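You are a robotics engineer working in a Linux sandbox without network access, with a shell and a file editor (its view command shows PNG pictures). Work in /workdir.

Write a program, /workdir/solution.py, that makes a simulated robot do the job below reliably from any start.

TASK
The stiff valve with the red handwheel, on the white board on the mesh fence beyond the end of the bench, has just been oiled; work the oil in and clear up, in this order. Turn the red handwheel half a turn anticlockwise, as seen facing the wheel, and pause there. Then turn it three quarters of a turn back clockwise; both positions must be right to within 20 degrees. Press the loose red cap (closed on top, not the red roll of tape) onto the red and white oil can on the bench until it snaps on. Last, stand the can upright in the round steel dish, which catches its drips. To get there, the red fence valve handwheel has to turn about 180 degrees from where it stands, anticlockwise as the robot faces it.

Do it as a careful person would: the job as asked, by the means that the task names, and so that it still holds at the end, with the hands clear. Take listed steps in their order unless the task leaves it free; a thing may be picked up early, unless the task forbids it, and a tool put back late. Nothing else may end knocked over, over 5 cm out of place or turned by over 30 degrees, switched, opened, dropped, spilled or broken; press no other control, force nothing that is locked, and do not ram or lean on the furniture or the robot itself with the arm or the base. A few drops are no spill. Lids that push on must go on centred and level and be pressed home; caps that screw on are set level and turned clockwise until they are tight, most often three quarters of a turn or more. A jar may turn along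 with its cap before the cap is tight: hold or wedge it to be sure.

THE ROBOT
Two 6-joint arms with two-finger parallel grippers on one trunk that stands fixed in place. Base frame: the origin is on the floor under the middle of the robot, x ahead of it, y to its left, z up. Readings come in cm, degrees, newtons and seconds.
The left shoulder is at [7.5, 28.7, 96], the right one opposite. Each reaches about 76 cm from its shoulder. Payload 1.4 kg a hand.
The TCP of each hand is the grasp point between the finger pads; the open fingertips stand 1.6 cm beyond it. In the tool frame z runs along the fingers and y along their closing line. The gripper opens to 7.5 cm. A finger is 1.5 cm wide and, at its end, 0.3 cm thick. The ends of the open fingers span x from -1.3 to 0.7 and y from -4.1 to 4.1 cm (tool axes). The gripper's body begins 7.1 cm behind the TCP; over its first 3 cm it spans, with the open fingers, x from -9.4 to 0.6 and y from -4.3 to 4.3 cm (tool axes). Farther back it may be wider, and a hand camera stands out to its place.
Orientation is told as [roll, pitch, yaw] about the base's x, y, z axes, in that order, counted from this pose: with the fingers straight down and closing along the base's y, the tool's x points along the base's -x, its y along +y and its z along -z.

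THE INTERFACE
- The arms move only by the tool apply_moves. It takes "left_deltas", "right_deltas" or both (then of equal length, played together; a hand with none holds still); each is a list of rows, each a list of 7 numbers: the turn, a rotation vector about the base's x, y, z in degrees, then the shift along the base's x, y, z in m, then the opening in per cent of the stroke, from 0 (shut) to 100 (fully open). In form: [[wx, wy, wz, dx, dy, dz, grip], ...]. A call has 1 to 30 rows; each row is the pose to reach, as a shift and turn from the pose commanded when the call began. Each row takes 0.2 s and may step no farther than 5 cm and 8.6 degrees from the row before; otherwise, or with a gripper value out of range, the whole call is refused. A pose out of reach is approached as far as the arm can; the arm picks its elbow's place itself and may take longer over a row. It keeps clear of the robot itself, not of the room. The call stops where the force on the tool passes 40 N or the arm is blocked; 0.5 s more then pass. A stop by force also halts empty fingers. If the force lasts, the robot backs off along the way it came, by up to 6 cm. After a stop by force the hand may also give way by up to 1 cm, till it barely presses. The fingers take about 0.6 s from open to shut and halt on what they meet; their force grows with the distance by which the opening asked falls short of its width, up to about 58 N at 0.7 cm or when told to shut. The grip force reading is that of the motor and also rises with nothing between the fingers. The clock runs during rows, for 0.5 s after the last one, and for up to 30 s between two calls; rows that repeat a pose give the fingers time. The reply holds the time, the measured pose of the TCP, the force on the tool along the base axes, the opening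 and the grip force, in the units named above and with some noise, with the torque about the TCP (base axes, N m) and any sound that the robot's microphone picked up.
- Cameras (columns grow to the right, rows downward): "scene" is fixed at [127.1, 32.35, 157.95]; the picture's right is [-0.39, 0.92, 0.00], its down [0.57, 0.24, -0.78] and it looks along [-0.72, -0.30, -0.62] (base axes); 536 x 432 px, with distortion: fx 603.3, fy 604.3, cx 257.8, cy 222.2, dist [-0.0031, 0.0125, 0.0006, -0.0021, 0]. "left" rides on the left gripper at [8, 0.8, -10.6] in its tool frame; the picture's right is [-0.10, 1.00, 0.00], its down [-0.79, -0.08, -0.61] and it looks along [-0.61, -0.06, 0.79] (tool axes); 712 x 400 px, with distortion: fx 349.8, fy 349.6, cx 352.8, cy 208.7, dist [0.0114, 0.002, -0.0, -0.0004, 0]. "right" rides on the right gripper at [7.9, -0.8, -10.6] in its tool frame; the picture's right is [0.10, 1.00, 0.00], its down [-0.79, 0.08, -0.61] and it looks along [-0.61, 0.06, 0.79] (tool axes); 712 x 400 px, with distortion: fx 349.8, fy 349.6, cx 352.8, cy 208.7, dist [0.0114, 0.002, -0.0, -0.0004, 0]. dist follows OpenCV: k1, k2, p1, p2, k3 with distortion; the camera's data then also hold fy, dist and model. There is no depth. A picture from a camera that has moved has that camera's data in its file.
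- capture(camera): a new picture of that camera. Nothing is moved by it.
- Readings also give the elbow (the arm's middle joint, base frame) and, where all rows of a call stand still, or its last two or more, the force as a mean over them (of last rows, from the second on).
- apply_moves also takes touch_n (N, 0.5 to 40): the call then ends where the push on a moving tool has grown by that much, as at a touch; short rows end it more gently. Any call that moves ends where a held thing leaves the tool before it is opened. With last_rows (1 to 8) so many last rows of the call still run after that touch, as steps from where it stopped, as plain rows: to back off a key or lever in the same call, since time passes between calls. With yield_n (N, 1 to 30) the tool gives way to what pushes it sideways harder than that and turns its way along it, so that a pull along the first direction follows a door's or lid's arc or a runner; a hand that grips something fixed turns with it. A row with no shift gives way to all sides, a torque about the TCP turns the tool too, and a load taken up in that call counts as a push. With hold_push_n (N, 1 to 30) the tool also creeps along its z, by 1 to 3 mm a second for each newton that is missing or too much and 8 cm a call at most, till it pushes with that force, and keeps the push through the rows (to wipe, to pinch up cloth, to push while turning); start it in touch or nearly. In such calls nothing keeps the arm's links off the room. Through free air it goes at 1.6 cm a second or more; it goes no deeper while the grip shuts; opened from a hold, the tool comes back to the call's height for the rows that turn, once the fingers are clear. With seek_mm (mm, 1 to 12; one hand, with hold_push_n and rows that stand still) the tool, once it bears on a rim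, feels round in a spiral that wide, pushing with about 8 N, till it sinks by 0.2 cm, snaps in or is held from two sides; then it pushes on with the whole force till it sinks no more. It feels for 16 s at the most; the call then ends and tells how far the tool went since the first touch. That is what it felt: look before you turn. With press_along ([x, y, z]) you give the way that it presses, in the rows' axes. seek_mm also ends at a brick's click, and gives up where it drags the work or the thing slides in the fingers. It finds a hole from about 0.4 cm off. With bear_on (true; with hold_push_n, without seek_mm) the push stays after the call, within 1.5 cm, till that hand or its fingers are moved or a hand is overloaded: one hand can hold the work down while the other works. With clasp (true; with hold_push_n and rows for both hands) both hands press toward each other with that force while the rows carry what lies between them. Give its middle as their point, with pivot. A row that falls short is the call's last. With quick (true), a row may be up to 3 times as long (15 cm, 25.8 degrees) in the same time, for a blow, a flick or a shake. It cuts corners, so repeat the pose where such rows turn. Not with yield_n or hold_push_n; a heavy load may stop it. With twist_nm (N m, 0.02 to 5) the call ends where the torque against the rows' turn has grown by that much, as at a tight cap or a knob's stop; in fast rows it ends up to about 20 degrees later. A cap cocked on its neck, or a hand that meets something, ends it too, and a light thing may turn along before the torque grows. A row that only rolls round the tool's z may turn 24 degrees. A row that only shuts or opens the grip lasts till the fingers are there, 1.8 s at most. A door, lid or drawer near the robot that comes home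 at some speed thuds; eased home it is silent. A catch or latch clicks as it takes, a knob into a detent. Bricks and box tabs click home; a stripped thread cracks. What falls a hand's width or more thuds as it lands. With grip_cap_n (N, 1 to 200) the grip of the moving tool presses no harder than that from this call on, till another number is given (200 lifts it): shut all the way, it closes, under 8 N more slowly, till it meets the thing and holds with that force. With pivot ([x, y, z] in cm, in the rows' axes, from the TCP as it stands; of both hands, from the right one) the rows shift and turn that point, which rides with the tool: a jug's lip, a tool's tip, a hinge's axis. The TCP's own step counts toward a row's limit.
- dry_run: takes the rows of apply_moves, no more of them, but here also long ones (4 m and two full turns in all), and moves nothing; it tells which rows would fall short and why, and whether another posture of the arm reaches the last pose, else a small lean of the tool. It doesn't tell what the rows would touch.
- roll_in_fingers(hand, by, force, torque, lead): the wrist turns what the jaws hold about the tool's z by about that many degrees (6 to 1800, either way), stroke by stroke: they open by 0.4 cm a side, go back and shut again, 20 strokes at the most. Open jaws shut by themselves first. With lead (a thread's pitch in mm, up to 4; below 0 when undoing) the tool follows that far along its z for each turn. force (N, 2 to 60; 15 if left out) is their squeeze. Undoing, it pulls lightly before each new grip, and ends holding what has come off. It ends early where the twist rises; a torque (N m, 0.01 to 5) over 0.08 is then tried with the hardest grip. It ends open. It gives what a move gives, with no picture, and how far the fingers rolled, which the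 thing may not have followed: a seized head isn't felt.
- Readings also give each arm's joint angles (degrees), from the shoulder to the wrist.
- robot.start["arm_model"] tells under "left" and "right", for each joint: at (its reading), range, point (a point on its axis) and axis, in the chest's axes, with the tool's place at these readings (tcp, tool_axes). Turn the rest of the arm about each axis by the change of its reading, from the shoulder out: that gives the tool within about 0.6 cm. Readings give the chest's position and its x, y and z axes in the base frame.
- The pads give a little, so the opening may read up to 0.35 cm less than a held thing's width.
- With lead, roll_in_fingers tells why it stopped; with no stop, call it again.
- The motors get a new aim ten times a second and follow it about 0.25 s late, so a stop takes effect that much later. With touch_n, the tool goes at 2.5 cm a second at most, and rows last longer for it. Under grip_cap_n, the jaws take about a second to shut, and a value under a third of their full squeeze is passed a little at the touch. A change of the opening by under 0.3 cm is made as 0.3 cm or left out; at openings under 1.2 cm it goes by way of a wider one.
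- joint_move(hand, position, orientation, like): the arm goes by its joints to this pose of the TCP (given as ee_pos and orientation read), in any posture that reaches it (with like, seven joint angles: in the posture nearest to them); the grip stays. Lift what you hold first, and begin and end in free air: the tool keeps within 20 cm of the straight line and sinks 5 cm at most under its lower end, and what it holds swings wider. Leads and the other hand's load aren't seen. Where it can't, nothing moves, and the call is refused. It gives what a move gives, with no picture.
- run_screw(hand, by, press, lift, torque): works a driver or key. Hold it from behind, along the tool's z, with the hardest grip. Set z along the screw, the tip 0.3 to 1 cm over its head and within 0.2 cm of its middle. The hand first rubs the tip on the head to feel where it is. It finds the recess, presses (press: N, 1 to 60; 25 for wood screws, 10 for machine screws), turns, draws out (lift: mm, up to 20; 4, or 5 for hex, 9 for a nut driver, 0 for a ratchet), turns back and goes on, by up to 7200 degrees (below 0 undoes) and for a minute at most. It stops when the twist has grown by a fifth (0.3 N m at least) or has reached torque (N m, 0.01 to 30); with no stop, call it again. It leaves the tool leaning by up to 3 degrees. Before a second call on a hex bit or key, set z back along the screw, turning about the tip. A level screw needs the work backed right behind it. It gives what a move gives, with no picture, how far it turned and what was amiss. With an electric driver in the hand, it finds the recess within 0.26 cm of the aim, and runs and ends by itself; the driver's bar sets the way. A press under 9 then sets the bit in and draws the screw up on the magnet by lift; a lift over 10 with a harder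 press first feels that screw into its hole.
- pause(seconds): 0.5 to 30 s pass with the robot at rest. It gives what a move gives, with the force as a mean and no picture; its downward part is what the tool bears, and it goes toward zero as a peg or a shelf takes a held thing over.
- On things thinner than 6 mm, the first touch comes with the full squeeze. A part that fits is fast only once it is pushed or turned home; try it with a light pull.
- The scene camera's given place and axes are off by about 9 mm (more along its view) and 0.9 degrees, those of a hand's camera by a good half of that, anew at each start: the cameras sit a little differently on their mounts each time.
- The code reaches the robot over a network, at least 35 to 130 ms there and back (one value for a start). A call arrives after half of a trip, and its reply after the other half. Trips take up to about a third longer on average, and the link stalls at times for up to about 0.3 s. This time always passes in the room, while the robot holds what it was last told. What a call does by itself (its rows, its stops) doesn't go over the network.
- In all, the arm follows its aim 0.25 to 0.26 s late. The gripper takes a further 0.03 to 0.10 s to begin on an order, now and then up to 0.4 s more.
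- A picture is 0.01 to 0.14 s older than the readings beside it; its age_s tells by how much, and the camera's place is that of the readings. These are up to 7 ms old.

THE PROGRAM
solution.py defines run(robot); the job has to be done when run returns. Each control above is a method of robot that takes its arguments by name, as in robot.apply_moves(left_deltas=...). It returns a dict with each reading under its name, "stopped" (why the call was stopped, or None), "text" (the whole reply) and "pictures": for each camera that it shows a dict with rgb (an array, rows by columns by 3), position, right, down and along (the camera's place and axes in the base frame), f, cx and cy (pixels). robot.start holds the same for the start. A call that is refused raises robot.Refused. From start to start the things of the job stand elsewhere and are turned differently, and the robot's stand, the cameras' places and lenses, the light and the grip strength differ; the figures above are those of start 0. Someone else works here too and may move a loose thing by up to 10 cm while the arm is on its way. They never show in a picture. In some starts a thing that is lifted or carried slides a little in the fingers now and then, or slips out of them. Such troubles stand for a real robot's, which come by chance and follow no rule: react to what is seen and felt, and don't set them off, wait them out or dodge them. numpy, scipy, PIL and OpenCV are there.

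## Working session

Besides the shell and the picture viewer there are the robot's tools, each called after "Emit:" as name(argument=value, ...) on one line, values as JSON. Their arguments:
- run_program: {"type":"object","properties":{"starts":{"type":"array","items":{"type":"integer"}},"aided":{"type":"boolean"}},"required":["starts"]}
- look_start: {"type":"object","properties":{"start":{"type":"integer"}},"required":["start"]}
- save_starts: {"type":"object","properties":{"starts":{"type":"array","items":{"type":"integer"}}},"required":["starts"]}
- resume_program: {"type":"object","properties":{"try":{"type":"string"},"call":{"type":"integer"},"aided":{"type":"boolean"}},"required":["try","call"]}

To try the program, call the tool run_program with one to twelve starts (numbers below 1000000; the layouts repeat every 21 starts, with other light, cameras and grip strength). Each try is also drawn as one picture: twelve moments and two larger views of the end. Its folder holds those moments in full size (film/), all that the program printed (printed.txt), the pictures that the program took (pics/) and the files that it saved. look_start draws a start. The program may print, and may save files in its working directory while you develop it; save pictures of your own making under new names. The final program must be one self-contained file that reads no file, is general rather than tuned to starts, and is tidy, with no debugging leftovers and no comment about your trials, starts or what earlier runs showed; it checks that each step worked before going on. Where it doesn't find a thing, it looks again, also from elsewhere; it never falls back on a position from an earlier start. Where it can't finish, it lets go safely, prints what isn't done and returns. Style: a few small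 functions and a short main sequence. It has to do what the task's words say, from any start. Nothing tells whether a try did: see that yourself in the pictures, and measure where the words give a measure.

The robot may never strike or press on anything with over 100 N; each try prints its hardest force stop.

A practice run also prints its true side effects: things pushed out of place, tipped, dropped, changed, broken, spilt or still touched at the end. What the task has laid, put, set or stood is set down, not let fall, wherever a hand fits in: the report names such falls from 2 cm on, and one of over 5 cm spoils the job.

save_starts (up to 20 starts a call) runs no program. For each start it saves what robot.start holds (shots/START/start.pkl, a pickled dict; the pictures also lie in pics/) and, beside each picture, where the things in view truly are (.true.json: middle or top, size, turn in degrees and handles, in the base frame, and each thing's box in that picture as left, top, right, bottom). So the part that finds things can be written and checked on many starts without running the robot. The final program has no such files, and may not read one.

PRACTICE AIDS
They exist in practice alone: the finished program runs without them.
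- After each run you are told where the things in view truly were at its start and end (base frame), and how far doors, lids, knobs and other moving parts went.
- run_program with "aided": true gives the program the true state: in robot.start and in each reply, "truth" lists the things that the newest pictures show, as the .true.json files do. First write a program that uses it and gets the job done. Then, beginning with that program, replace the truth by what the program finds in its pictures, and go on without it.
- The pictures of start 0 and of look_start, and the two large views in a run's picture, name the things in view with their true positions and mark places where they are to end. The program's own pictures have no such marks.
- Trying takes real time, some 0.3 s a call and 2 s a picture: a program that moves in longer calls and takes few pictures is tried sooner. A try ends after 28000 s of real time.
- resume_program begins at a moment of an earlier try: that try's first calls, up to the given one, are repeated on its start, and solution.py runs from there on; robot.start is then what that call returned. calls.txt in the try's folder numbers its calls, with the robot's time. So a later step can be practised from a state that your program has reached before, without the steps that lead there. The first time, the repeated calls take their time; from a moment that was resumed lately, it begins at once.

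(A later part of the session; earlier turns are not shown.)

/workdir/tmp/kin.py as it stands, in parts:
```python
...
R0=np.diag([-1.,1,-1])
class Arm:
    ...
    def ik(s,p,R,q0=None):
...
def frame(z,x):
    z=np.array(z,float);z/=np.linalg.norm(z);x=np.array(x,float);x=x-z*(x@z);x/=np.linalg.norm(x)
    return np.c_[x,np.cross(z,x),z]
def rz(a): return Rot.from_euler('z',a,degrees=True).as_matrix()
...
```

```bash
cd /workdir; cat > tmp/k2.py <<'E'
import sys; sys.path.insert(0,'tmp')
from kin import *
st=pickle.load(open('shots/0/start.pkl','rb'))
np.set_printoptions(precision=0,suppress=True,linewidth=150)
A=Arm(st,'right')
rng=np.random.default_rng(0)
n=np.array([1,-1,0])/2**.5
for w in [(44.5,-41.9),(44.5,-27.8),(40.9,-38.4),(40.9,-31.3),(48,-38.4)]:
  for tilt in (0,20,30,40,50):
    out=[]
    q=[10,70,0,110,-70,140,0]
    R1=frame(n*np.cos(np.radians(tilt))+np.array([0,0,-1])*np.sin(np.radians(tilt)),[0,0,1])
    for name,Rb in (('camup',R1),('camdown',R1@rz(180))):
      out=[]
      for roll in range(-90,91,15):
        R=Rot.from_rotvec(n*np.radians(roll)).as_matrix()@Rb
        best=min((A.ik(np.array([*w,68.4]),R,q0) for q0 in (q,[10,70,0,110,-70,140,-100],[10,70,0,110,-70,140,100])),key=lambda r:r[1])
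        m=np.minimum(best[0]-A.rng[:,0],A.rng[:,1]-best[0])[A.idx].min()
        out.append('%3d'%m if best[1]<.05 else '  x')
        if roll==0: q0=best[0]
      print(w,tilt,name.ljust(8),' '.join(out),q0)
E
python3 tmp/k2.py
```

```text
(44.5, -41.9) 0 camup      x   x   x   x   x   x   x   x   x   x   x   x   x [  15.   83.    0.  111.  -45.  165. -118.]
(44.5, -41.9) 0 camdown    x   x   x   x   x   x   x   x   x   x   x   x   x [  2.  70.   0. 129. -88. 143.  16.]
(44.5, -41.9) 20 camup      x   x   x   x   x   x   x   x   x   x   x   x   x [  13.   73.    0.  120.  -41.  150. -118.]
(44.5, -41.9) 20 camdown    x   0  11  14  12   7   0   x   x   x   x   x   x [ -4.  67.   0. 137. -88. 128.  17.]
(44.5, -41.9) 30 camup      x   x   x   x   x   x   x   x   x   x   x   x   x [  11.   68.    0.  123.  -36.  142. -118.]
(44.5, -41.9) 30 camdown    x   9  16  25  34  31  20   8   x   x   x   x   x [ -6.  58.   0. 137. -68. 123.  22.]
(44.5, -41.9) 40 camup      x   x   x   x   x   x   x   x   x   x   x   x   x [   9.   63.    0.  125.  -29.  134. -118.]
(44.5, -41.9) 40 camdown    x   7  17  27  37  49  40  26  12   x   x   x   x [ -9.  51.   0. 133. -48. 117.  25.]
(44.5, -41.9) 50 camup      x   x   x   x   x   x   x   x   x   x   x   x   x [   6.   58.    0.  124.  -20.  126. -118.]
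(44.5, -41.9) 50 camdown    x   9  20  30  42  54  47  41  30  15   0   x   x [-11.  47.   0. 127. -30. 111.  27.]
(44.5, -27.8) 0 camup      x   x   x   x   x   x   x   x   x   x   x   x   x [  33.   87.    0.  105.  -40.  174. -118.]
(44.5, -27.8) 0 camdown    x   x   x   x   x   x   x   x   x   x   x   x   x [ 28.  76.   0. 124. -88. 165.  21.]
(44.5, -27.8) 20 camup      x   x   x   x   x   x   x   x   x   x   x   x   x [  30.   76.    0.  117.  -40.  156. -118.]
(44.5, -27.8) 20 camdown    x   3   7  12  17  22  27  12   x   x   x   x   x [ 23.  61.   0. 131. -58. 151.  40.]
(44.5, -27.8) 30 camup      x  10   2   x   x   x   x   x   3   x   x   x   x [  28.   70.    0.  122.  -36.  146. -118.]
(44.5, -27.8) 30 camdown    x   x  14  18  24  29  36  25   5   x   x   x   x [ 20.  54.   0. 131. -41. 142.  47.]
(44.5, -27.8) 40 camup      x   x  10   4   0   x   x   1   4   x   x   x   x [  26.   64.    0.  125.  -30.  136. -118.]
(44.5, -27.8) 40 camdown    x   x  12  26  31  38  45  37  14   x   x   x   x [ 16.  50.   0. 128. -27. 132.  50.]
(44.5, -27.8) 50 camup      x   x  12   7   3   1   0   1   3   x   x   x   x [  23.   57.    0.  126.  -21.  127. -118.]
(44.5, -27.8) 50 camdown    x   x   x  30  39  46  50  39  26   2   x   x   x [ 12.  47.   0. 124. -15. 123.  50.]
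(40.9, -38.4) 0 camup      x   x   x   x   x   x   x   x   x   x   x   x   x [  23.   85.    0.  119.  -54.  169. -118.]
(40.9, -38.4) 0 camdown    x   x   x   x   x   x   x   x   x   x   x   x   x [ 12.  71.   0. 136. -88. 154.  24.]
(40.9, -38.4) 20 camup      x   x   x   x   x   x   x   x   x   x   x   x   x [  19.   75.    0.  129.  -51.  153. -118.]
(40.9, -38.4) 20 camdown    x   4  14  17  13   4   x   x   x   x   x   x   x [  4.  66.   0. 144. -88. 136.  23.]
(40.9, -38.4) 30 camup      x   x   x   x   x   x   x   x   x   x   x   x   x [  17.   69.    0.  132.  -46.  144. -118.]
(40.9, -38.4) 30 camdown    x   5  13  21  30  29  15   0   x   x   x   x   x [  0.  57.   0. 145. -73. 128.  27.]
(40.9, -38.4) 40 camup      x   x   x   x   x   x   x   x   x   x   x   x   x [  15.   63.    0.  135.  -39.  135. -118.]
(40.9, -38.4) 40 camdown    x   9  16  25  35  40  32  18   1   x   x   x   x [ -3.  49.   0. 142. -53. 121.  30.]
(40.9, -38.4) 50 camup      x   7   x   x   x   x   x   x   x   x   x   x   x [  12.   57.    0.  135.  -29.  127. -118.]
(40.9, -38.4) 50 camdown    x   3  22  30  40  47  37  31  19   2   x   x   x [ -6.  45.   0. 137. -35. 114.  32.]
(40.9, -31.3) 0 camup      x   x   x   x   x   x   x   x   x   x   x   x   x [  32.   87.    0.  115.  -51.  173. -118.]
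(40.9, -31.3) 0 camdown    x   x   x   x   x   x   x   x   x   x   x   x   x [ 26.  74.   0. 133. -88. 165.  28.]
(40.9, -31.3) 20 camup      x   x   x   x   x   x   x   x   x   x   x   x   x [  29.   77.    0.  127.  -50.  156. -118.]
(40.9, -31.3) 20 camdown    x   3   8  13  18  24  12   x   x   x   x   x   x [ 19.  64.   0. 141. -75. 148.  35.]
(40.9, -31.3) 30 camup      x   8   x   x   x   x   x   x   x   x   x   x   x [  26.   70.    0.  132.  -46.  146. -118.]
(40.9, -31.3) 30 camdown    x   9  13  18  24  31  31  10   x   x   x   x   x [ 16.  54.   0. 142. -56. 139.  42.]
(40.9, -31.3) 40 camup      x  11   6   0   x   x   x   x   0   x   x   x   x [  24.   63.    0.  135.  -39.  136. -118.]
(40.9, -31.3) 40 camdown    x   x  20  25  32  39  35  24   1   x   x   x   x [ 12.  48.   0. 140. -41. 130.  44.]
(40.9, -31.3) 50 camup      x   0  10   4   x   x   x   x   x   x   x   x   x [  21.   57.    0.  136.  -30.  127. -118.]
(40.9, -31.3) 50 camdown    x   x  17  32  39  47  39  30  16   x   x   x   x [  7.  44.   0. 135. -27. 121.  45.]
(48, -38.4) 0 camup      x   x   x   x   x   x   x   x   x   x   x   x   x [  18.   84.    0.  102.  -37.  167. -118.]
(48, -38.4) 0 camdown    x   x   x   x   x   x   x   x   x   x   x   x   x [  7.  74.   0. 122. -88. 146.  14.]
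(48, -38.4) 20 camup      x   x   x   x   x   x   x   x   x   x   x   x   x [  16.   74.    0.  112.  -33.  151. -118.]
(48, -38.4) 20 camdown    x  12  16  22  26  20  11   1   x   x   x   x   x [  3.  65.   0. 129. -76. 134.  21.]
(48, -38.4) 30 camup      x   x   x   x   x   x   x   x   x   x   x   x   x [  14.   69.    0.  115.  -29.  143. -118.]
(48, -38.4) 30 camdown    0   6  14  22  31  40  31  18   4   x   x   x   x [  0.  57.   0. 129. -57. 128.  27.]
(48, -38.4) 40 camup      x   x   x   x   x   x   x   x   x   x   x   x   x [  12.   64.    0.  117.  -22.  134. -118.]
(48, -38.4) 40 camdown    x   8  16  25  35  45  49  34  18   3   x   x   x [ -2.  52.   0. 125. -38. 121.  31.]
(48, -38.4) 50 camup      x   3   x   x   x   x   x   x   x   x   x   x   x [  10.   59.    0.  117.  -14.  126. -118.]
(48, -38.4) 50 camdown    x   x  22  30  40  51  56  48  34  17   0   x   x [ -5.  50.   0. 119. -21. 114.  33.]
```

```bash
cd /workdir; cat > tmp/k3.py <<'E'
import sys; sys.path.insert(0,'tmp')
from kin import *
import cv2,json
np.set_printoptions(precision=1,suppress=True,linewidth=190)
def ray(p,uv):
    K=np.array([[p['f'],0,p['cx']],[0,p['fy'],p['cy']],[0,0,1]])
    x=cv2.undistortPoints(np.array(uv,float).reshape(-1,1,2),K,p['dist']).reshape(-1,2)
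    return x[:,:1]*p['right']+x[:,1:]*p['down']+p['along']
for s in range(21):
    st=pickle.load(open(f'shots/{s}/start.pkl','rb'))
    T={}
    for c in('scene','left','right'):
        for t in json.load(open(f'shots/{s}/pics/000_{c}.true.json'))['things']: T.setdefault(t['name'],t)
    p=st['pictures']['scene'];im=p['rgb'].astype(float)
    m=((im[...,0]>2.2*im[...,1])&(im[...,0]>2.2*im[...,2])&(im[...,0]>70)).astype(np.uint8)
    m=cv2.morphologyEx(m,cv2.MORPH_OPEN,np.ones((9,9)))
    n,l,S,C=cv2.connectedComponentsWithStats(m);i=1+np.argmax(S[1:,4])
    d=ray(p,C[i])[0];cap=p['position']+d*(74.3-p['position'][2])/d[2]
    h='left';R=Rot.from_euler('xyz',st[h+'_orientation'],degrees=True).as_matrix()@R0
    q=st['pictures'][h]
    can=np.array(T['penetrating oil can']['centre'][:2]);dish=np.array(T['steel parts dish']['centre'][:2]);w=np.array(T['red fence valve handwheel']['centre'][:2])
    print(s,'cap',cap[:2],'rel',cap[:2]-w,'can',can,'dish',dish,'rL %.0f rR %.0f canL %.0f dishL %.0f cap-can %.0f'%(np.hypot(*(cap[:2]-[6,30])),np.hypot(*(cap[:2]-[6,-30])),np.hypot(*(can-[6,30])),np.hypot(*(dish-[6,30])),np.hypot(*(can-cap[:2]))),'cam',R.T@(q['position']-st[h+'_ee_pos']),R.T@q['along']*100,q['f'])
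E
python3 tmp/k3.py
```

```text
0 cap [71.8 -1.8] rel [27.3 40.1] can [57.3  8.3] dish [47.7 17.3] rL 73 rR 72 canL 56 dishL 44 cap-can 18 cam [  7.9   0.7 -10.5] [-60.8  -6.1  79.2] 349.8
1 cap [68.3 15.5] rel [23.8 43.3] can [64.4 31.3] dish [45.7 33.7] rL 64 rR 77 canL 58 dishL 40 cap-can 16 cam [  8.    0.8 -10.6] [-60.9  -6.   79.1] 349.8
2 cap [66.4  1.1] rel [25.5 39.5] can [57.2 11.1] dish [52.8 28.3] rL 67 rR 68 canL 55 dishL 47 cap-can 14 cam [  8.1   0.9 -10.5] [-61.   -5.9  79. ] 349.8
3 cap [68.4  4.9] rel [23.9 39.7] can [60.5 15.5] dish [48.2 31.2] rL 67 rR 72 canL 56 dishL 42 cap-can 13 cam [  8.1   0.7 -10.6] [-60.7  -5.9  79.3] 349.8
4 cap [69.7  5.7] rel [25.2 40.5] can [65.1 11.2] dish [53.1 36.3] rL 68 rR 73 canL 62 dishL 48 cap-can 7 cam [  8.    0.9 -10.6] [-60.8  -5.9  79.2] 349.8
5 cap [69.9 14.1] rel [25.4 41.9] can [62.3 26.4] dish [51.9 43.6] rL 66 rR 78 canL 56 dishL 48 cap-can 14 cam [  8.    0.8 -10.6] [-60.9  -6.1  79.1] 349.8
6 cap [67.3 10.5] rel [26.4 41.8] can [60.5 15.8] dish [48.8 25.9] rL 64 rR 73 canL 56 dishL 43 cap-can 9 cam [  8.    0.7 -10.5] [-60.9  -6.   79.1] 349.8
7 cap [69.1 11.7] rel [24.6 39.5] can [60.7 22.6] dish [50.7 36.3] rL 66 rR 76 canL 55 dishL 45 cap-can 14 cam [  8.1   0.7 -10.5] [-61.   -5.9  79. ] 349.8
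8 cap [69.3 12.1] rel [24.8 39.9] can [63.3 24.8] dish [57.1 37.6] rL 66 rR 76 canL 58 dishL 52 cap-can 14 cam [  8.1   0.7 -10.6] [-61.   -5.7  79. ] 349.8
9 cap [67.   1.7] rel [26.1 40.1] can [53.  16.8] dish [46.2 30.4] rL 67 rR 69 canL 49 dishL 40 cap-can 21 cam [  7.8   0.8 -10.6] [-60.9  -5.8  79.1] 349.8
10 cap [64.9  7.1] rel [24.  38.4] can [48.8 20.8] dish [49.6 41.6] rL 63 rR 70 canL 44 dishL 45 cap-can 21 cam [  7.9   0.7 -10.6] [-61.   -5.9  79. ] 349.8
11 cap [71.9  3.5] rel [27.4 38.3] can [64.4 12. ] dish [54.6 35.8] rL 71 rR 74 canL 61 dishL 49 cap-can 11 cam [  8.    0.7 -10.6] [-61.  -6.  79.] 349.8
12 cap [66.   2.4] rel [25.1 40.8] can [60.2 13.1] dish [62.5 32. ] rL 66 rR 68 canL 57 dishL 57 cap-can 12 cam [  7.8   0.9 -10.6] [-60.9  -6.   79.1] 349.8
13 cap [64.2  7.1] rel [23.3 45.5] can [57.  19.2] dish [47.  32.2] rL 63 rR 69 canL 52 dishL 41 cap-can 14 cam [  8.1   0.9 -10.6] [-60.9  -6.1  79.1] 349.8
14 cap [65.2  9. ] rel [24.3 40.3] can [61.2 15.2] dish [50.3 29.9] rL 63 rR 71 canL 57 dishL 44 cap-can 7 cam [  7.9   0.6 -10.5] [-61.   -5.9  79. ] 349.8
15 cap [68.6  4. ] rel [24.1 38.8] can [57.6 21.8] dish [62.7 36.3] rL 68 rR 71 canL 52 dishL 57 cap-can 21 cam [  7.9   0.8 -10.6] [-60.9  -6.   79.1] 349.8
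16 cap [77.4  3. ] rel [32.9 37.8] can [56.6 13.6] dish [53.3 34.4] rL 76 rR 79 canL 53 dishL 48 cap-can 23 cam [  8.1   0.8 -10.5] [-61.   -5.9  79. ] 349.8
17 cap [73.5 -0.7] rel [25.5 37.7] can [65.3 12. ] dish [51.7 26.8] rL 74 rR 74 canL 62 dishL 46 cap-can 15 cam [  7.9   0.9 -10.5] [-61.   -5.9  79. ] 349.8
18 cap [74.9  1.2] rel [26.9 39.6] can [62.4 16.1] dish [54.  31.7] rL 75 rR 76 canL 58 dishL 48 cap-can 19 cam [  7.9   0.9 -10.6] [-61.   -5.9  79. ] 349.8
19 cap [66.9 10.6] rel [26.  41.9] can [60.  20.1] dish [43.6 31.6] rL 64 rR 73 canL 55 dishL 38 cap-can 12 cam [  7.9   0.7 -10.5] [-61.  -6.  79.] 349.8
20 cap [69.7  5.1] rel [25.2 39.9] can [64.4 11.9] dish [57.7 33.4] rL 68 rR 73 canL 61 dishL 52 cap-can 9 cam [  8.1   0.8 -10.6] [-61.  -6.  79.] 349.8
```

```bash
cd /workdir; mkdir -p dev; cat > dev/base.py <<'E'
import numpy as np, cv2, pickle
from scipy.optimize import least_squares
from scipy.spatial.transform import Rotation as Rot
np.set_printoptions(precision=2,suppress=True,linewidth=170)
UP=np.array([0.,0,1])
def unit(v): return np.asarray(v,float)/np.linalg.norm(v)
def turn(axis,deg): return Rot.from_rotvec(unit(axis)*np.radians(deg)).as_matrix()
def rotvec(R): return Rot.from_matrix(R).as_rotvec(degrees=True)
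def leaning(heading,dip):
    """Tool axes with fingers along heading (deg about z), dip deg below the level, camera below."""
    return turn(UP,heading)@turn([0,1,0],dip-90)@np.diag([-1.,1,-1])
J=[0,1,3,4,5,6]
class Arm:
    def __init__(s,robot,side):
        s.robot,s.side=robot,side
        m=robot.start['arm_model'][side]
        s.at=np.array(m['at'])[J]; s.lo,s.hi=np.array(m['range'])[J].T
        s.pt=np.array(m['point'])[J]; s.ax=np.array([unit(m['axis'][j]) for j in J])
        s.tcp=np.array(m['tcp']); s.axes=Rot.from_matrix(np.array(m['tool_axes']).T).as_matrix(); s.chest=np.array(robot.start['chest position'])
        s.read(robot.start); s.ap,s.aR=s.p,s.R; s.grip=100
    def read(s,r):
        s.r=r;g=lambda k:np.array(r[s.side+'_'+k],float)
        s.p=g('ee_pos'); s.R=Rot.from_euler('xyz',g('orientation'),degrees=True).as_matrix()@np.diag([-1.,1,-1])
        s.q=g('joint angles')[J]; s.force=g('contact_force'); s.torque=g('torque'); s.width=float(g('grip_width'))
        return r
    def fk(s,q):
        R=np.eye(3);t=s.chest.copy()
        for r,p in zip(Rot.from_rotvec(s.ax*np.radians(q-s.at)[:,None]).as_matrix(),s.pt):
            t=t+R@(p-r@p);R=R@r
        return R@s.tcp+t,R@s.axes
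    def ik(s,p,R,q0=None):
        def f(q):
            pp,RR=s.fk(q); return np.r_[pp-p,rotvec(RR@R.T)/3]
        r=least_squares(f,np.clip(s.q if q0 is None else q0,s.lo+.01,s.hi-.01),bounds=(s.lo,s.hi),max_nfev=60)
        return r.x,np.linalg.norm(r.fun)
    def play(s,poses,grip=None,**o):
        if grip is not None: s.grip=grip
        for i in range(0,len(poses),30):
            part=poses[i:i+30]
            rows=[[*map(float,rotvec(R@s.aR.T)),*map(float,(p-s.ap)/100),float(s.grip)] for p,R in part]
            r=s.read(s.robot.apply_moves(**{s.side+'_deltas':rows},**o))
            s.ap,s.aR=part[-1]
            if r['stopped']:
                print('STOP',r['stopped']); s.ap,s.aR=s.p,s.R; break
        return r
    def line(s,p,R=None,step=3,dstep=6,**o):
        R=s.aR if R is None else R; w=rotvec(R@s.aR.T)
        n=int(max(np.linalg.norm(p-s.ap)/step,np.linalg.norm(w)/dstep))+1
        return s.play([(s.ap+(p-s.ap)*t,Rot.from_rotvec(w*t,degrees=True).as_matrix()@s.aR) for t in np.arange(1,n+1)/n],**o)
    def swing(s,p,R,seed=None,**o):
        q0,_=s.ik(s.ap,s.aR); q1,e=s.ik(p,R,seed)
        print('swing',q1,'err %.2f'%e)
        for n in range(2,200):
            P=[(s.ap,s.aR)]+[s.fk(q0+(q1-q0)*t) for t in np.arange(1,n+1)/n]
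            if all(np.linalg.norm(a[0]-b[0])<3.5 and np.linalg.norm(rotvec(a[1]@b[1].T))<7 for a,b in zip(P,P[1:])): break
        return s.play(P[1:],**o)
    def show(s,tag=''):
        print(tag,'t %.1f'%s.r['time_s'],'p',s.p,'dp',s.p-s.ap,'dR',rotvec(s.R@s.aR.T),'F',s.force,'T',s.torque,'w',s.width,s.r[s.side+'_grip_force'],'q',s.q.round(0))
def snap(robot,cam,name):
    r=robot.capture(camera=cam)
    pickle.dump(r,open(name+'.pkl','wb'))
    return r
def truth(r,name):
    t=r['truth']
    for x in (t['things'] if isinstance(t,dict) else t):
        if name in x['name']: return x
E
cat > dev/e1.py <<'E'
def run(robot):
    print(robot.start['truth'])
    L,Rt=Arm(robot,'left'),Arm(robot,'right')
    w=np.array(truth(robot.start,'handwheel')['centre']); n=unit([1,-1,0])
    R=leaning(-45,40)
    Rt.swing(w-12*R[:,2]+[0,0,14],leaning(-45,60),seed=[0,50,130,-45,125,30]);Rt.show()
    print(Rt.r['text'],Rt.r.keys(),Rt.r['pictures'].keys())
    for i,(back,up) in enumerate([(10,6.5),(10,0),(6,0),(3,0)]):
        Rt.line(w-back*n+up*UP,R);Rt.show()
        r=snap(robot,'right',f'w{i}')
    print(r['text'],r.keys())
    snap(robot,'scene','ws')
    Rt.line(w-10*n+8*UP,R)
    Rt.swing(np.array([45,-12,95.]),leaning(0,45));Rt.show()
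    L.swing(np.array([45,8,100.]),leaning(-80,60));L.show()
    snap(robot,'left','g0');snap(robot,'scene','gs')
    L.swing(np.array([35,4,100.]),leaning(-80,55));L.show()
    snap(robot,'left','g1')
    Rt.swing(np.array([42,-15,92.]),leaning(80,45));Rt.show()
    snap(robot,'left','g2');snap(robot,'right','g3');snap(robot,'scene','gs2')
E
cat dev/base.py dev/e1.py > solution.py
```

```text
(no output)
```

Emit:
run_program(starts=[18], aided=true)

```text
start 18: the program ran to its end; ended at 21 s after 21 calls; force stops 0; side effects: none; picture: runs/004_start18/film.png
truly, at the start (base frame, cm): red fence valve handwheel middle [48.0, -38.4, 68.4], turned to 360.0 degrees (shut 0.0, open 1440.0); penetrating oil can middle [62.4, 16.1, 80.1], turned 161.0 degrees; steel parts dish middle [54.0, 31.7, 74.1], turned -2.0 degrees
truly, at the end (base frame, cm): red fence valve handwheel middle [48.0, -38.4, 68.4], turned to 360.0 degrees (shut 0.0, open 1440.0); penetrating oil can middle [62.4, 16.1, 80.1], turned 161.0 degrees; steel parts dish middle [54.0, 31.7, 74.1], turned -2.0 degrees; red tie tab middle [59.6, -40.2, 76.9], turned to -0.0 degrees (shut 0.0, open 25.0); lid middle [73.5, 1.4, 74.3], turned 135.0 degrees
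truly, parts that move: red fence valve handwheel turns from 0 (shut) to 1440 (open) degrees: 360 at the start, 360 to 360 on the way, 360 at the end; red tie tab turns from 0 (shut) to 25 (open) degrees: -0 at the start, -0 to -0 on the way, -0 at the end; yellow cable tie tail turns from 0 (shut) to 30 (open) degrees: -0 at the start, -0 to -0 on the way, -0 at the end
ht_ee_pos: [41.55, -31.66, 89.84]
right_orientation: [-0.4, -29.4, -44.3]
right_contact_force: [-2.1, -0.9, -0.8]
right_torque: [0.06, 0.0, 0.07]
right_grip_width: 7.49
right_grip_force: 0.1
right_joint angles: [2.5, 9.3, 0.0, 114.5, 35.4, 111.3, 43.0]
right_elbow: [12.29, -29.71, 122.09]
right joints allow a turn about the tool's z of: [70.0, -170.0]
chest position: [-0.0, -0.01, 96.0]
chest axes: [[1.0, 0.0, 0.0], [0.0, 1.0, 0.0], [0.0, 0.0, 1.0]] dict_keys(['stopped', 'text', 'time_s', 'left_ee_pos', 'left_orientation', 'left_contact_force', 'left_torque', 'left_grip_width', 'left_grip_force', 'left_joint angles', 'left_elbow', 'right_ee_pos', 'right_orientation', 'right_contact_force', 'right_torque', 'right_grip_width', 'right_grip_force', 'right_joint angles', 'right_elbow', "right joints allow a turn about the tool's z of", 'chest position', 'chest axes', 'truth', 'pictures']) dict_keys([])
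 t 4.2 p [ 41.32 -31.31  75.18] dp [0.39 0.02 0.28] dR [ 0.59 -0.32 -0.04] F [ 0.2 -0.5  3.2] T [0.05 0.07 0.01] w 7.49 0.0 q [ 11.  30. 142. -26. 129.  44.]
 t 5.5 p [ 40.88 -31.28  68.6 ] dp [-0.05  0.05  0.2 ] dR [0.45 0.26 0.05] F [-1.6 -0.4  3. ] T [0.01 0.07 0.03] w 7.49 0.0 q [ 11.  47. 140. -40. 129.  44.]
 t 6.7 p [ 43.84 -34.09  68.76] dp [0.08 0.07 0.36] dR [-0.14 -0.14 -0.1 ] F [-2.3  0.9  3.9] T [-0.02 -0.01 -0.09] w 7.49 0.1 q [  6.  49. 134. -40. 126.  38.]
 t 7.7 p [ 46.15 -36.21  68.75] dp [0.27 0.07 0.35] dR [-0.16 -0.69 -0.24] F [-3.2  0.6  4.6] T [-0.03 -0.09 -0.1 ] w 7.49 0.1 q [  1.  50. 130. -40. 124.  34.]
taken dict_keys(['stopped', 'text', 'taken', 'truth', 'pictures'])
swing [ 30.68   8.97 109.95  20.38 111.14  22.76] err 0.00
 t 12.0 p [ 44.99 -12.21  94.33] dp [-0.01 -0.21 -0.67] dR [-0.57  0.6  -0.56] F [ 4.1  2.9 -0.7] T [-0.06  0.02 -0.07] w 7.49 0.0 q [ 31.  10. 110.  20. 112.  23.]
swing [ 24.67  29.4   63.77  68.65  65.72 -51.38] err 0.00
 t 15.2 p [ 44.68   8.03 100.17] dp [-0.32  0.03  0.17] dR [0.26 0.22 0.1 ] F [-3.   0.8 -0.6] T [0.12 0.06 0.08] w 7.49 0.1 q [ 25.  29.  64.  69.  66. -51.]
swing [ 35.76   8.59  93.67  51.1   66.42 -38.57] err 0.00
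 t 16.9 p [35.19  4.02 99.87] dp [ 0.19  0.02 -0.13] dR [0.04 0.34 0.07] F [ 5.4 -2.5  2.6] T [ 0.02  0.07 -0.1 ] w 7.49 0.1 q [ 36.   9.  93.  51.  66. -39.]
swing [ 10.66  14.51 107.05  39.    48.57 -61.93] err 0.00
 t 20.6 p [ 41.94 -14.94  92.08] dp [-0.06  0.06  0.08] dR [-0.4  -0.58 -0.03] F [-6.   1.7 -1. ] T [-0.09 -0.06 -0.09] w 7.49 0.1 q [ 11.  14. 108.  38.  49. -62.]
```

```bash
cd /workdir; ls runs/004_start18 runs/004_start18/*/; cat runs/004_start18/calls.txt | head -5; cat > tmp/mont.py <<'E'
import sys,pickle,cv2,numpy as np
def load(f):
    if f.endswith('.pkl'):
        r=pickle.load(open(f,'rb')); return list(r['pictures'].values())[0]['rgb'][...,::-1].copy()
    return cv2.imread(f)
out,n,sc=sys.argv[1],int(sys.argv[2]),float(sys.argv[3])
ims=[]
for f in sys.argv[4:]:
    im=cv2.resize(load(f),None,fx=sc,fy=sc,interpolation=cv2.INTER_AREA if sc<1 else cv2.INTER_CUBIC); cv2.putText(im,f.split('/')[-1][:-4],(4,14),0,.5,(0,255,255),1); ims.append(im)
H=max(i.shape[0] for i in ims);W=max(i.shape[1] for i in ims)
C=np.zeros((H*((len(ims)+n-1)//n),W*n,3),np.uint8)
for k,i in enumerate(ims): C[k//n*H:k//n*H+i.shape[0],k%n*W:k%n*W+i.shape[1]]=i
cv2.imwrite(out,C)
E
cd runs/004_start18; D=$(dirname $(find . -name w0.pkl)); python3 ../../tmp/mont.py ../../tmp/m.png 2 1 $D/w{0,1,2,3}.pkl $D/g{0,1,2,3}.pkl
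```

```text
runs/004_start18:
calls.txt
film
film.png
g0.pkl
g1.pkl
g2.pkl
g3.pkl
gs.pkl
gs2.pkl
pics
printed.txt
solution.py
w0.pkl
w1.pkl
w2.pkl
w3.pkl
ws.pkl

runs/004_start18/film/:
00_0s.png
01_6s.png
02_6s.png
03_8s.png
04_15s.png
05_15s.png
06_15s.png
07_15s.png
08_21s.png
09_21s.png
10_21s.png
11_21s.png

runs/004_start18/pics/:
000_left.json
000_left.png
000_right.json
000_right.png
000_scene.json
000_scene.png
003_right.json
003_right.png
006_right.json
006_right.png
008_right.json
008_right.png
010_right.json
010_right.png
011_scene.json
011_scene.png
016_left.json
016_left.png
017_scene.json
017_scene.png
019_left.json
019_left.png
022_left.json
022_left.png
023_right.json
023_right.png
024_scene.json
024_scene.png
1 2.3 s apply_moves
2 4.2 s apply_moves
3 4.3 s capture
4 5.5 s apply_moves
5 5.7 s capture
```

View /workdir/tmp/m.png

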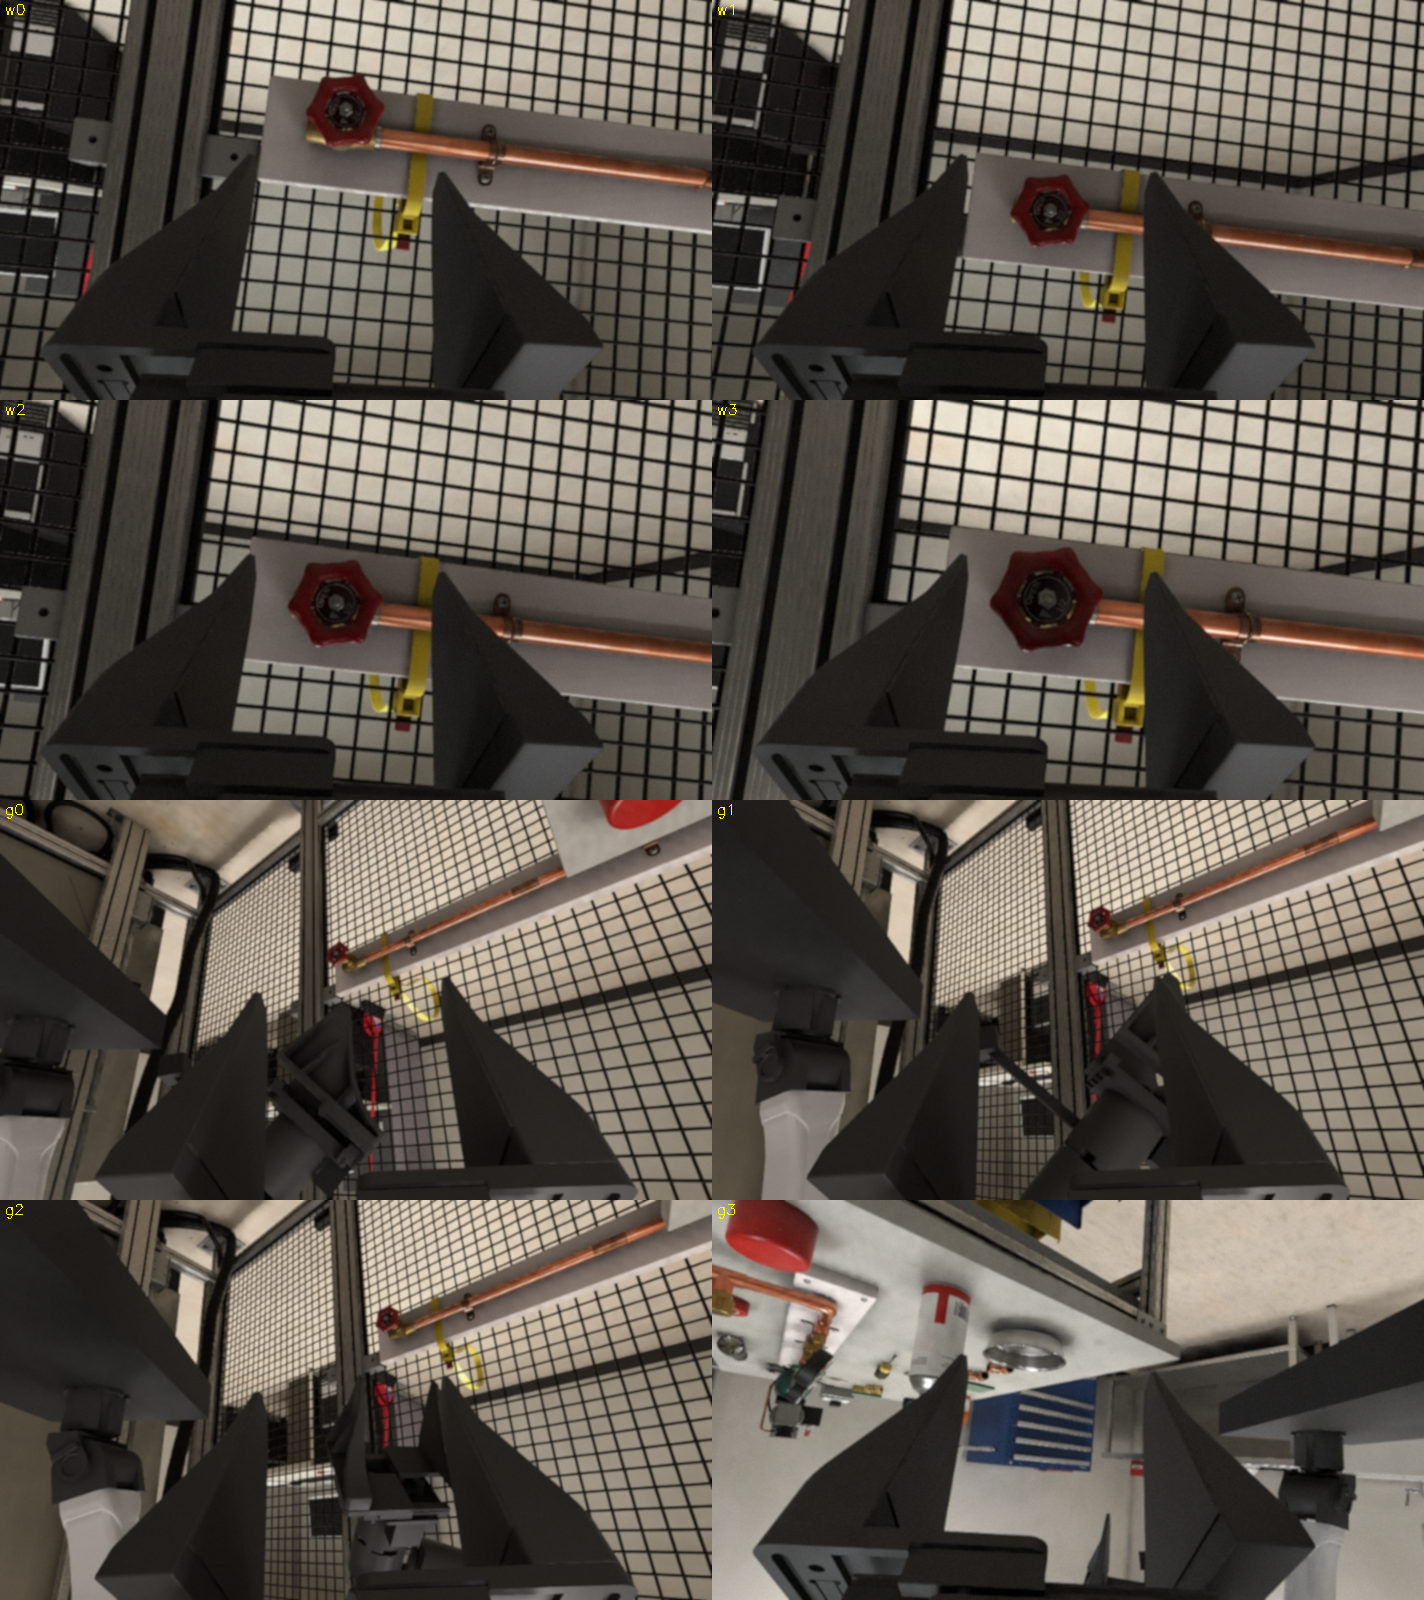

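```bash
cd /workdir; cat > dev/e2.py <<'E'
def run(robot):
    L,Rt=Arm(robot,'left'),Arm(robot,'right')
    Rt.swing(np.array([48,-14,88.]),leaning(0,45));Rt.show()
    L.swing(np.array([40,4,100.]),leaning(-80,45));L.show()
    snap(robot,'left','g0');snap(robot,'scene','gs')
    L.swing(np.array([34,22,100.]),leaning(0,80));L.show()
    Rt.swing(np.array([60,-5,92.]),leaning(15,30));Rt.show()
    snap(robot,'scene','gs1')
    Rt.swing(np.array([45,-12,105.]),leaning(15,30));Rt.show()
    Rt.swing(np.array([35,-18,100.]),leaning(0,80));Rt.show()
    # probe how low the left hand can go with a shallow dip
    L.swing(np.array([70,50,92.]),leaning(15,20));L.show()
    snap(robot,'left','g2');snap(robot,'scene','gs2')
E
cat dev/base.py dev/e2.py > solution.py
```

```text
(no output)
```

Emit:
run_program(starts=[19], aided=true)

```text
start 19: the program ran to its end; ended at 19 s after 12 calls; force stops 0; side effects: none; picture: runs/005_start19/film.png
truly, at the start (base frame, cm): red fence valve handwheel middle [40.9, -31.3, 68.4], turned to 360.0 degrees (shut 0.0, open 1440.0); penetrating oil can middle [60.0, 20.1, 80.1], turned 127.0 degrees; steel parts dish middle [43.6, 31.6, 74.1], turned 178.0 degrees; red tie tab middle [52.5, -33.1, 76.9], turned to -0.0 degrees (shut 0.0, open 25.0); lid middle [66.5, 8.5, 74.3], turned 135.0 degrees
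truly, at the end (base frame, cm): red fence valve handwheel middle [40.9, -31.3, 68.4], turned to 360.0 degrees (shut 0.0, open 1440.0); penetrating oil can middle [60.0, 20.1, 80.1], turned 127.0 degrees; steel parts dish middle [43.6, 31.6, 74.1], turned 178.0 degrees; white valve adapter middle [74.5, 45.7, 74.8], turned -150.0 degrees; green bench valve handwheel middle [87.3, 38.5, 80.6], turned to 0.0 degrees (shut 0.0, open 1440.0); adjustable spanner middle [84.4, 61.3, 72.8], turned -143.0 degrees; flat screwdriver middle [91.8, 56.7, 73.5], turned -130.0 degrees; red tie tab middle [52.5, -33.1, 76.9], turned to -0.0 degrees (shut 0.0, open 25.0); relief valve ring middle [103.9, 55.2, 82.6], slid to -0.0 (shut 0.0, open 0.6); fittings drawer middle [53.6, 60.2, 61.2], slid to 0.0 (shut 0.0, open 34.0); brass test port cap middle [79.3, 15.4, 78.9], turned 135.0 degrees; insulating tape middle [94.8, 28.3, 72.9], turned 135.0 degrees; yellow cable tie tail middle [60.3, -40.9, 73.2], turned to -0.0 degrees (shut 0.0, open 30.0)
truly, parts that move: red fence valve handwheel turns from 0 (shut) to 1440 (open) degrees: 360 at the start, 360 to 360 on the way, 360 at the end; red tie tab turns from 0 (shut) to 25 (open) degrees: -0 at the start, -0 to -0 on the way, -0 at the end; yellow cable tie tail turns from 0 (shut) to 30 (open) degrees: -0 at the start, -0 to -0 on the way, -0 at the end; green bench valve handwheel turns from 0 (shut) to 1440 (open) degrees: 0 at the start, 0 to 0 on the way, 0 at the end; relief valve ring slides from 0 (shut) to 6 (open) mm: -0 at the start, -0 to -0 on the way, -0 at the end; fittings drawer slides from 0 (shut) to 340 (open) mm: 0 at the start, 0 to 0 on the way, 0 at the end
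swing [ 25.65  18.23 115.79   3.95 107.82  18.76] err 0.00
 t 2.4 p [ 48.   -13.69  88.42] dp [0.   0.31 0.42] dR [ 0.42 -0.1   0.42] F [1.4 0.9 2. ] T [-0.02  0.14  0.04] w 7.51 0.1 q [ 26.  18. 115.   5. 108.  19.]
swing [ 28.25  12.64  92.51  43.09  56.27 -41.89] err 0.00
 t 5.8 p [ 40.08   4.24 100.31] dp [0.08 0.24 0.31] dR [ 0.38 -0.44  0.49] F [0.7 0.8 0.7] T [0.04 0.03 0.03] w 7.51 0.0 q [ 28.  12.  92.  44.  57. -42.]
swing [15.17  4.64 94.33 71.38 92.6  14.95] err 0.00
 t 9.1 p [34.19 21.8  99.78] dp [ 0.19 -0.2  -0.22] dR [-0.2   0.2  -0.83] F [-1.3 -1.  -0.8] T [-0.05 -0.04 -0.02] w 7.51 0.0 q [15.  5. 94. 71. 92. 14.]
swing [ 27.37  36.56  88.88  -4.85 100.7    6.26] err 0.00
 t 10.7 p [59.76 -5.43 92.11] dp [-0.24 -0.43  0.11] dR [-0.2   0.36 -0.47] F [-8.5 -4.1 -0.1] T [-0.01  0.08 -0.08] w 7.51 0.0 q [ 27.  36.  90.  -4. 101.   6.]
swing [ 28.63  -5.53 112.42  13.83 101.78   6.92] err 0.00
 t 12.8 p [ 45.34 -11.89 105.04] dp [0.34 0.11 0.04] dR [ 0.01 -0.41  0.33] F [5.2 1.3 2.8] T [ 0.01 -0.03  0.03] w 7.51 0.0 q [ 28.  -5. 112.  13. 101.   6.]
swing [21.54  9.66 88.62 72.41 93.65 21.24] err 0.00
 t 15.0 p [ 34.85 -18.03 100.04] dp [-0.15 -0.03  0.04] dR [-0.39 -0.5   0.23] F [-3.2 -0.4 -2.7] T [ 0.   -0.02  0.04] w 7.51 0.1 q [22.  9. 89. 72. 94. 21.]
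swing [-18.    50.18  73.43 -13.59  87.18  -1.02] err 0.00
 t 18.6 p [69.72 49.96 92.14] dp [-0.28 -0.04  0.14] dR [-0.37  0.42  0.24] F [-9.4 -3.8  0.3] T [-0.06  0.03  0.08] w 7.51 0.0 q [-18.  50.  74. -13.  87.  -1.]
```

```bash
cd /workdir/runs/005_start19; python3 - <<'E'
import pickle,cv2,numpy as np
def L(f): return list(pickle.load(open(f,'rb'))['pictures'].values())[0]['rgb'][...,::-1]
g=lambda im:(255*(im/255.)**.55).astype(np.uint8)
a=cv2.resize(g(L('gs.pkl')),None,fx=1.4,fy=1.4);b=cv2.resize(g(L('gs1.pkl')),None,fx=1.4,fy=1.4)
c=g(L('g0.pkl'))[::-1,::-1];d=L('g2.pkl')[::-1,::-1]
C=np.zeros((a.shape[0]+400,1500,3),np.uint8);C[:a.shape[0],:750]=a;C[:a.shape[0],750:]=b;C[-400:,:712]=c;C[-400:,750:1462]=d
cv2.imwrite('../../tmp/m.png',C)
E
```

```text
(no output)
```

View /workdir/tmp/m.png

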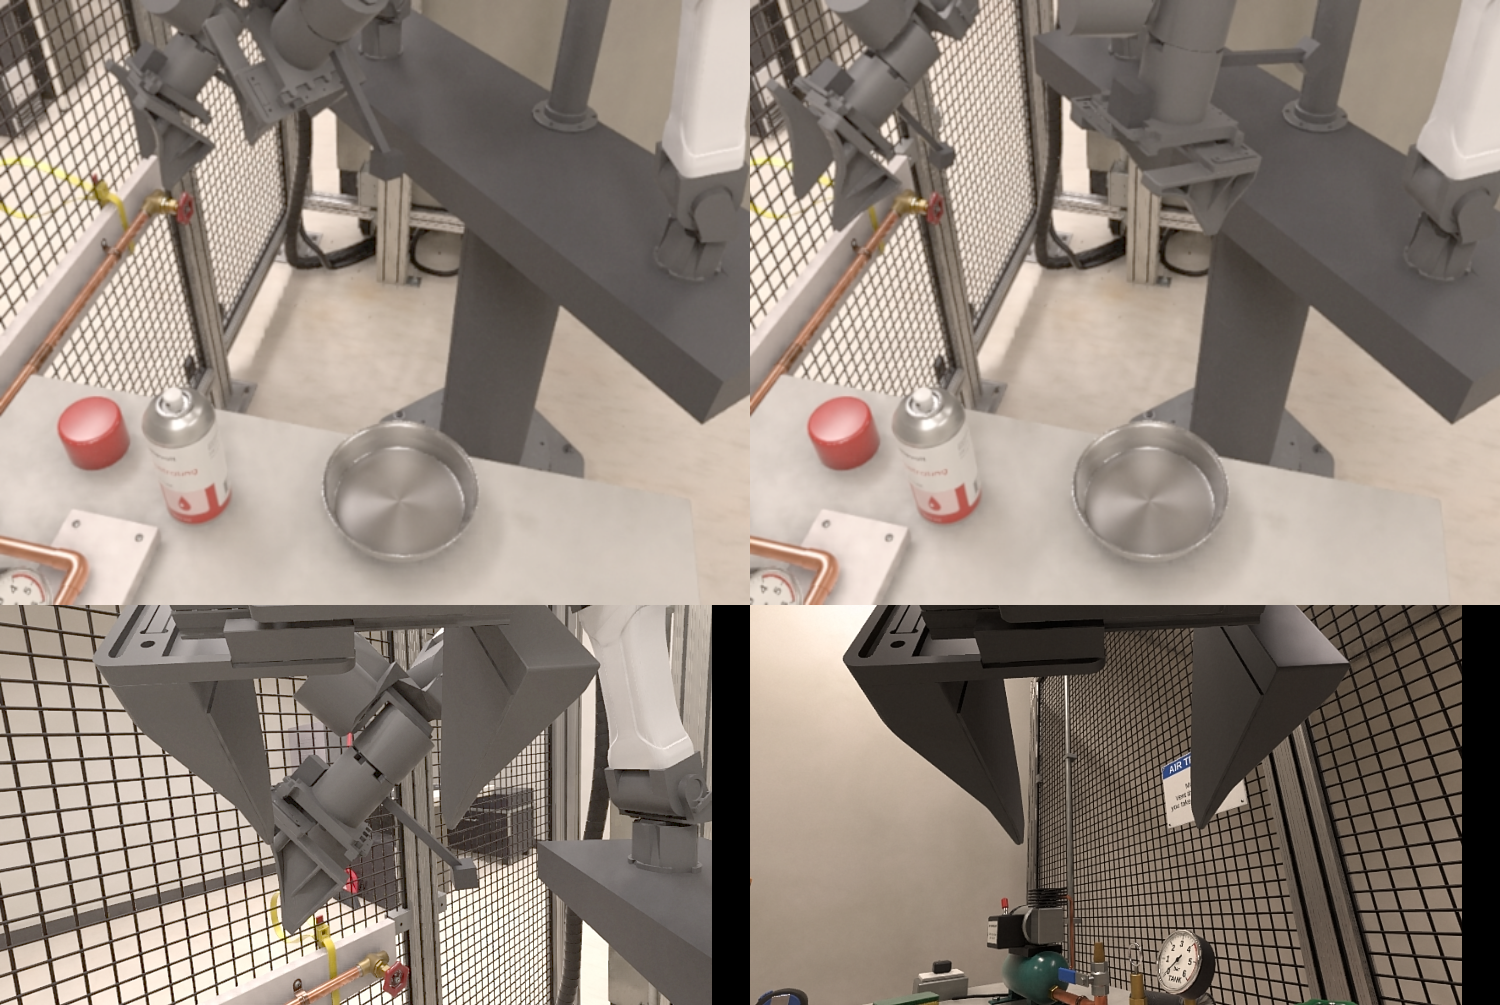

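```bash
cd /workdir; cat > dev/e3.py <<'E'
def run(robot):
    L,Rt=Arm(robot,'left'),Arm(robot,'right')
    w=np.array(truth(robot.start,'handwheel')['centre']); n=unit([1,-1,0])
    R=leaning(-45,45)
    def pose(a,back=0):
        Ra=turn(n,a)@R
        return w+Ra@np.array([0.3,0,0.8-back]),Ra
    def arc(a,b,back=0,**o):
        k=int(abs(a-b)/5)+1
        return Rt.play([pose(t,back) for t in np.linspace(a,b,k+1)[1:]],**o)
    k=[0]
    def see(tag):
        Rt.show(tag);r=snap(robot,'right',f'w{k[0]:02d}');k[0]+=1
        t=truth(r,'handwheel');print('    now',t and t['now'], Rt.r.get('sound'))
    Rt.swing(w-12*R[:,2]+[0,0,14],leaning(-45,60),seed=[0,50,130,-45,125,30])
    Rt.line(*pose(0,6));see('pre')
    arc(0,30,6);see('pre30')
    Rt.line(*pose(30),step=1);see('in')
    Rt.play([pose(30)]*5,grip=0);see('grip')
    for a in (30,10,-10):
        arc(a,a-20);see('turn%d'%(a-20))
    Rt.play([pose(-30)]*4,grip=100);see('open')
    arc(-30,0);see('back')
    Rt.play([pose(0)]*5,grip=0);see('grip lobes')
    arc(0,-30);see('turn')
    arc(-30,30);see('turn back')
    Rt.play([pose(30)]*4,grip=100);see('open')
    Rt.line(*pose(30,8));Rt.line(w-12*R[:,2]+[0,0,14],leaning(-45,60))
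    L.swing(np.array([62,36,98.]),leaning(5,30));L.show()
    L.line(np.array([69,36,88.]),leaning(5,20));L.show()
    L.line(np.array([69,36,81.]));L.show()
    for z in np.arange(80,73,-1.):
        r=L.line(np.array([69,36,z]),step=.5,touch_n=6);L.show('probe')
        if r['stopped']:print(r['text']);break
    snap(robot,'left','g2');snap(robot,'scene','gs2')
    L.line(np.array([69,36,90.]))
E
cat dev/base.py dev/e3.py > solution.py
```

```text
(no output)
```

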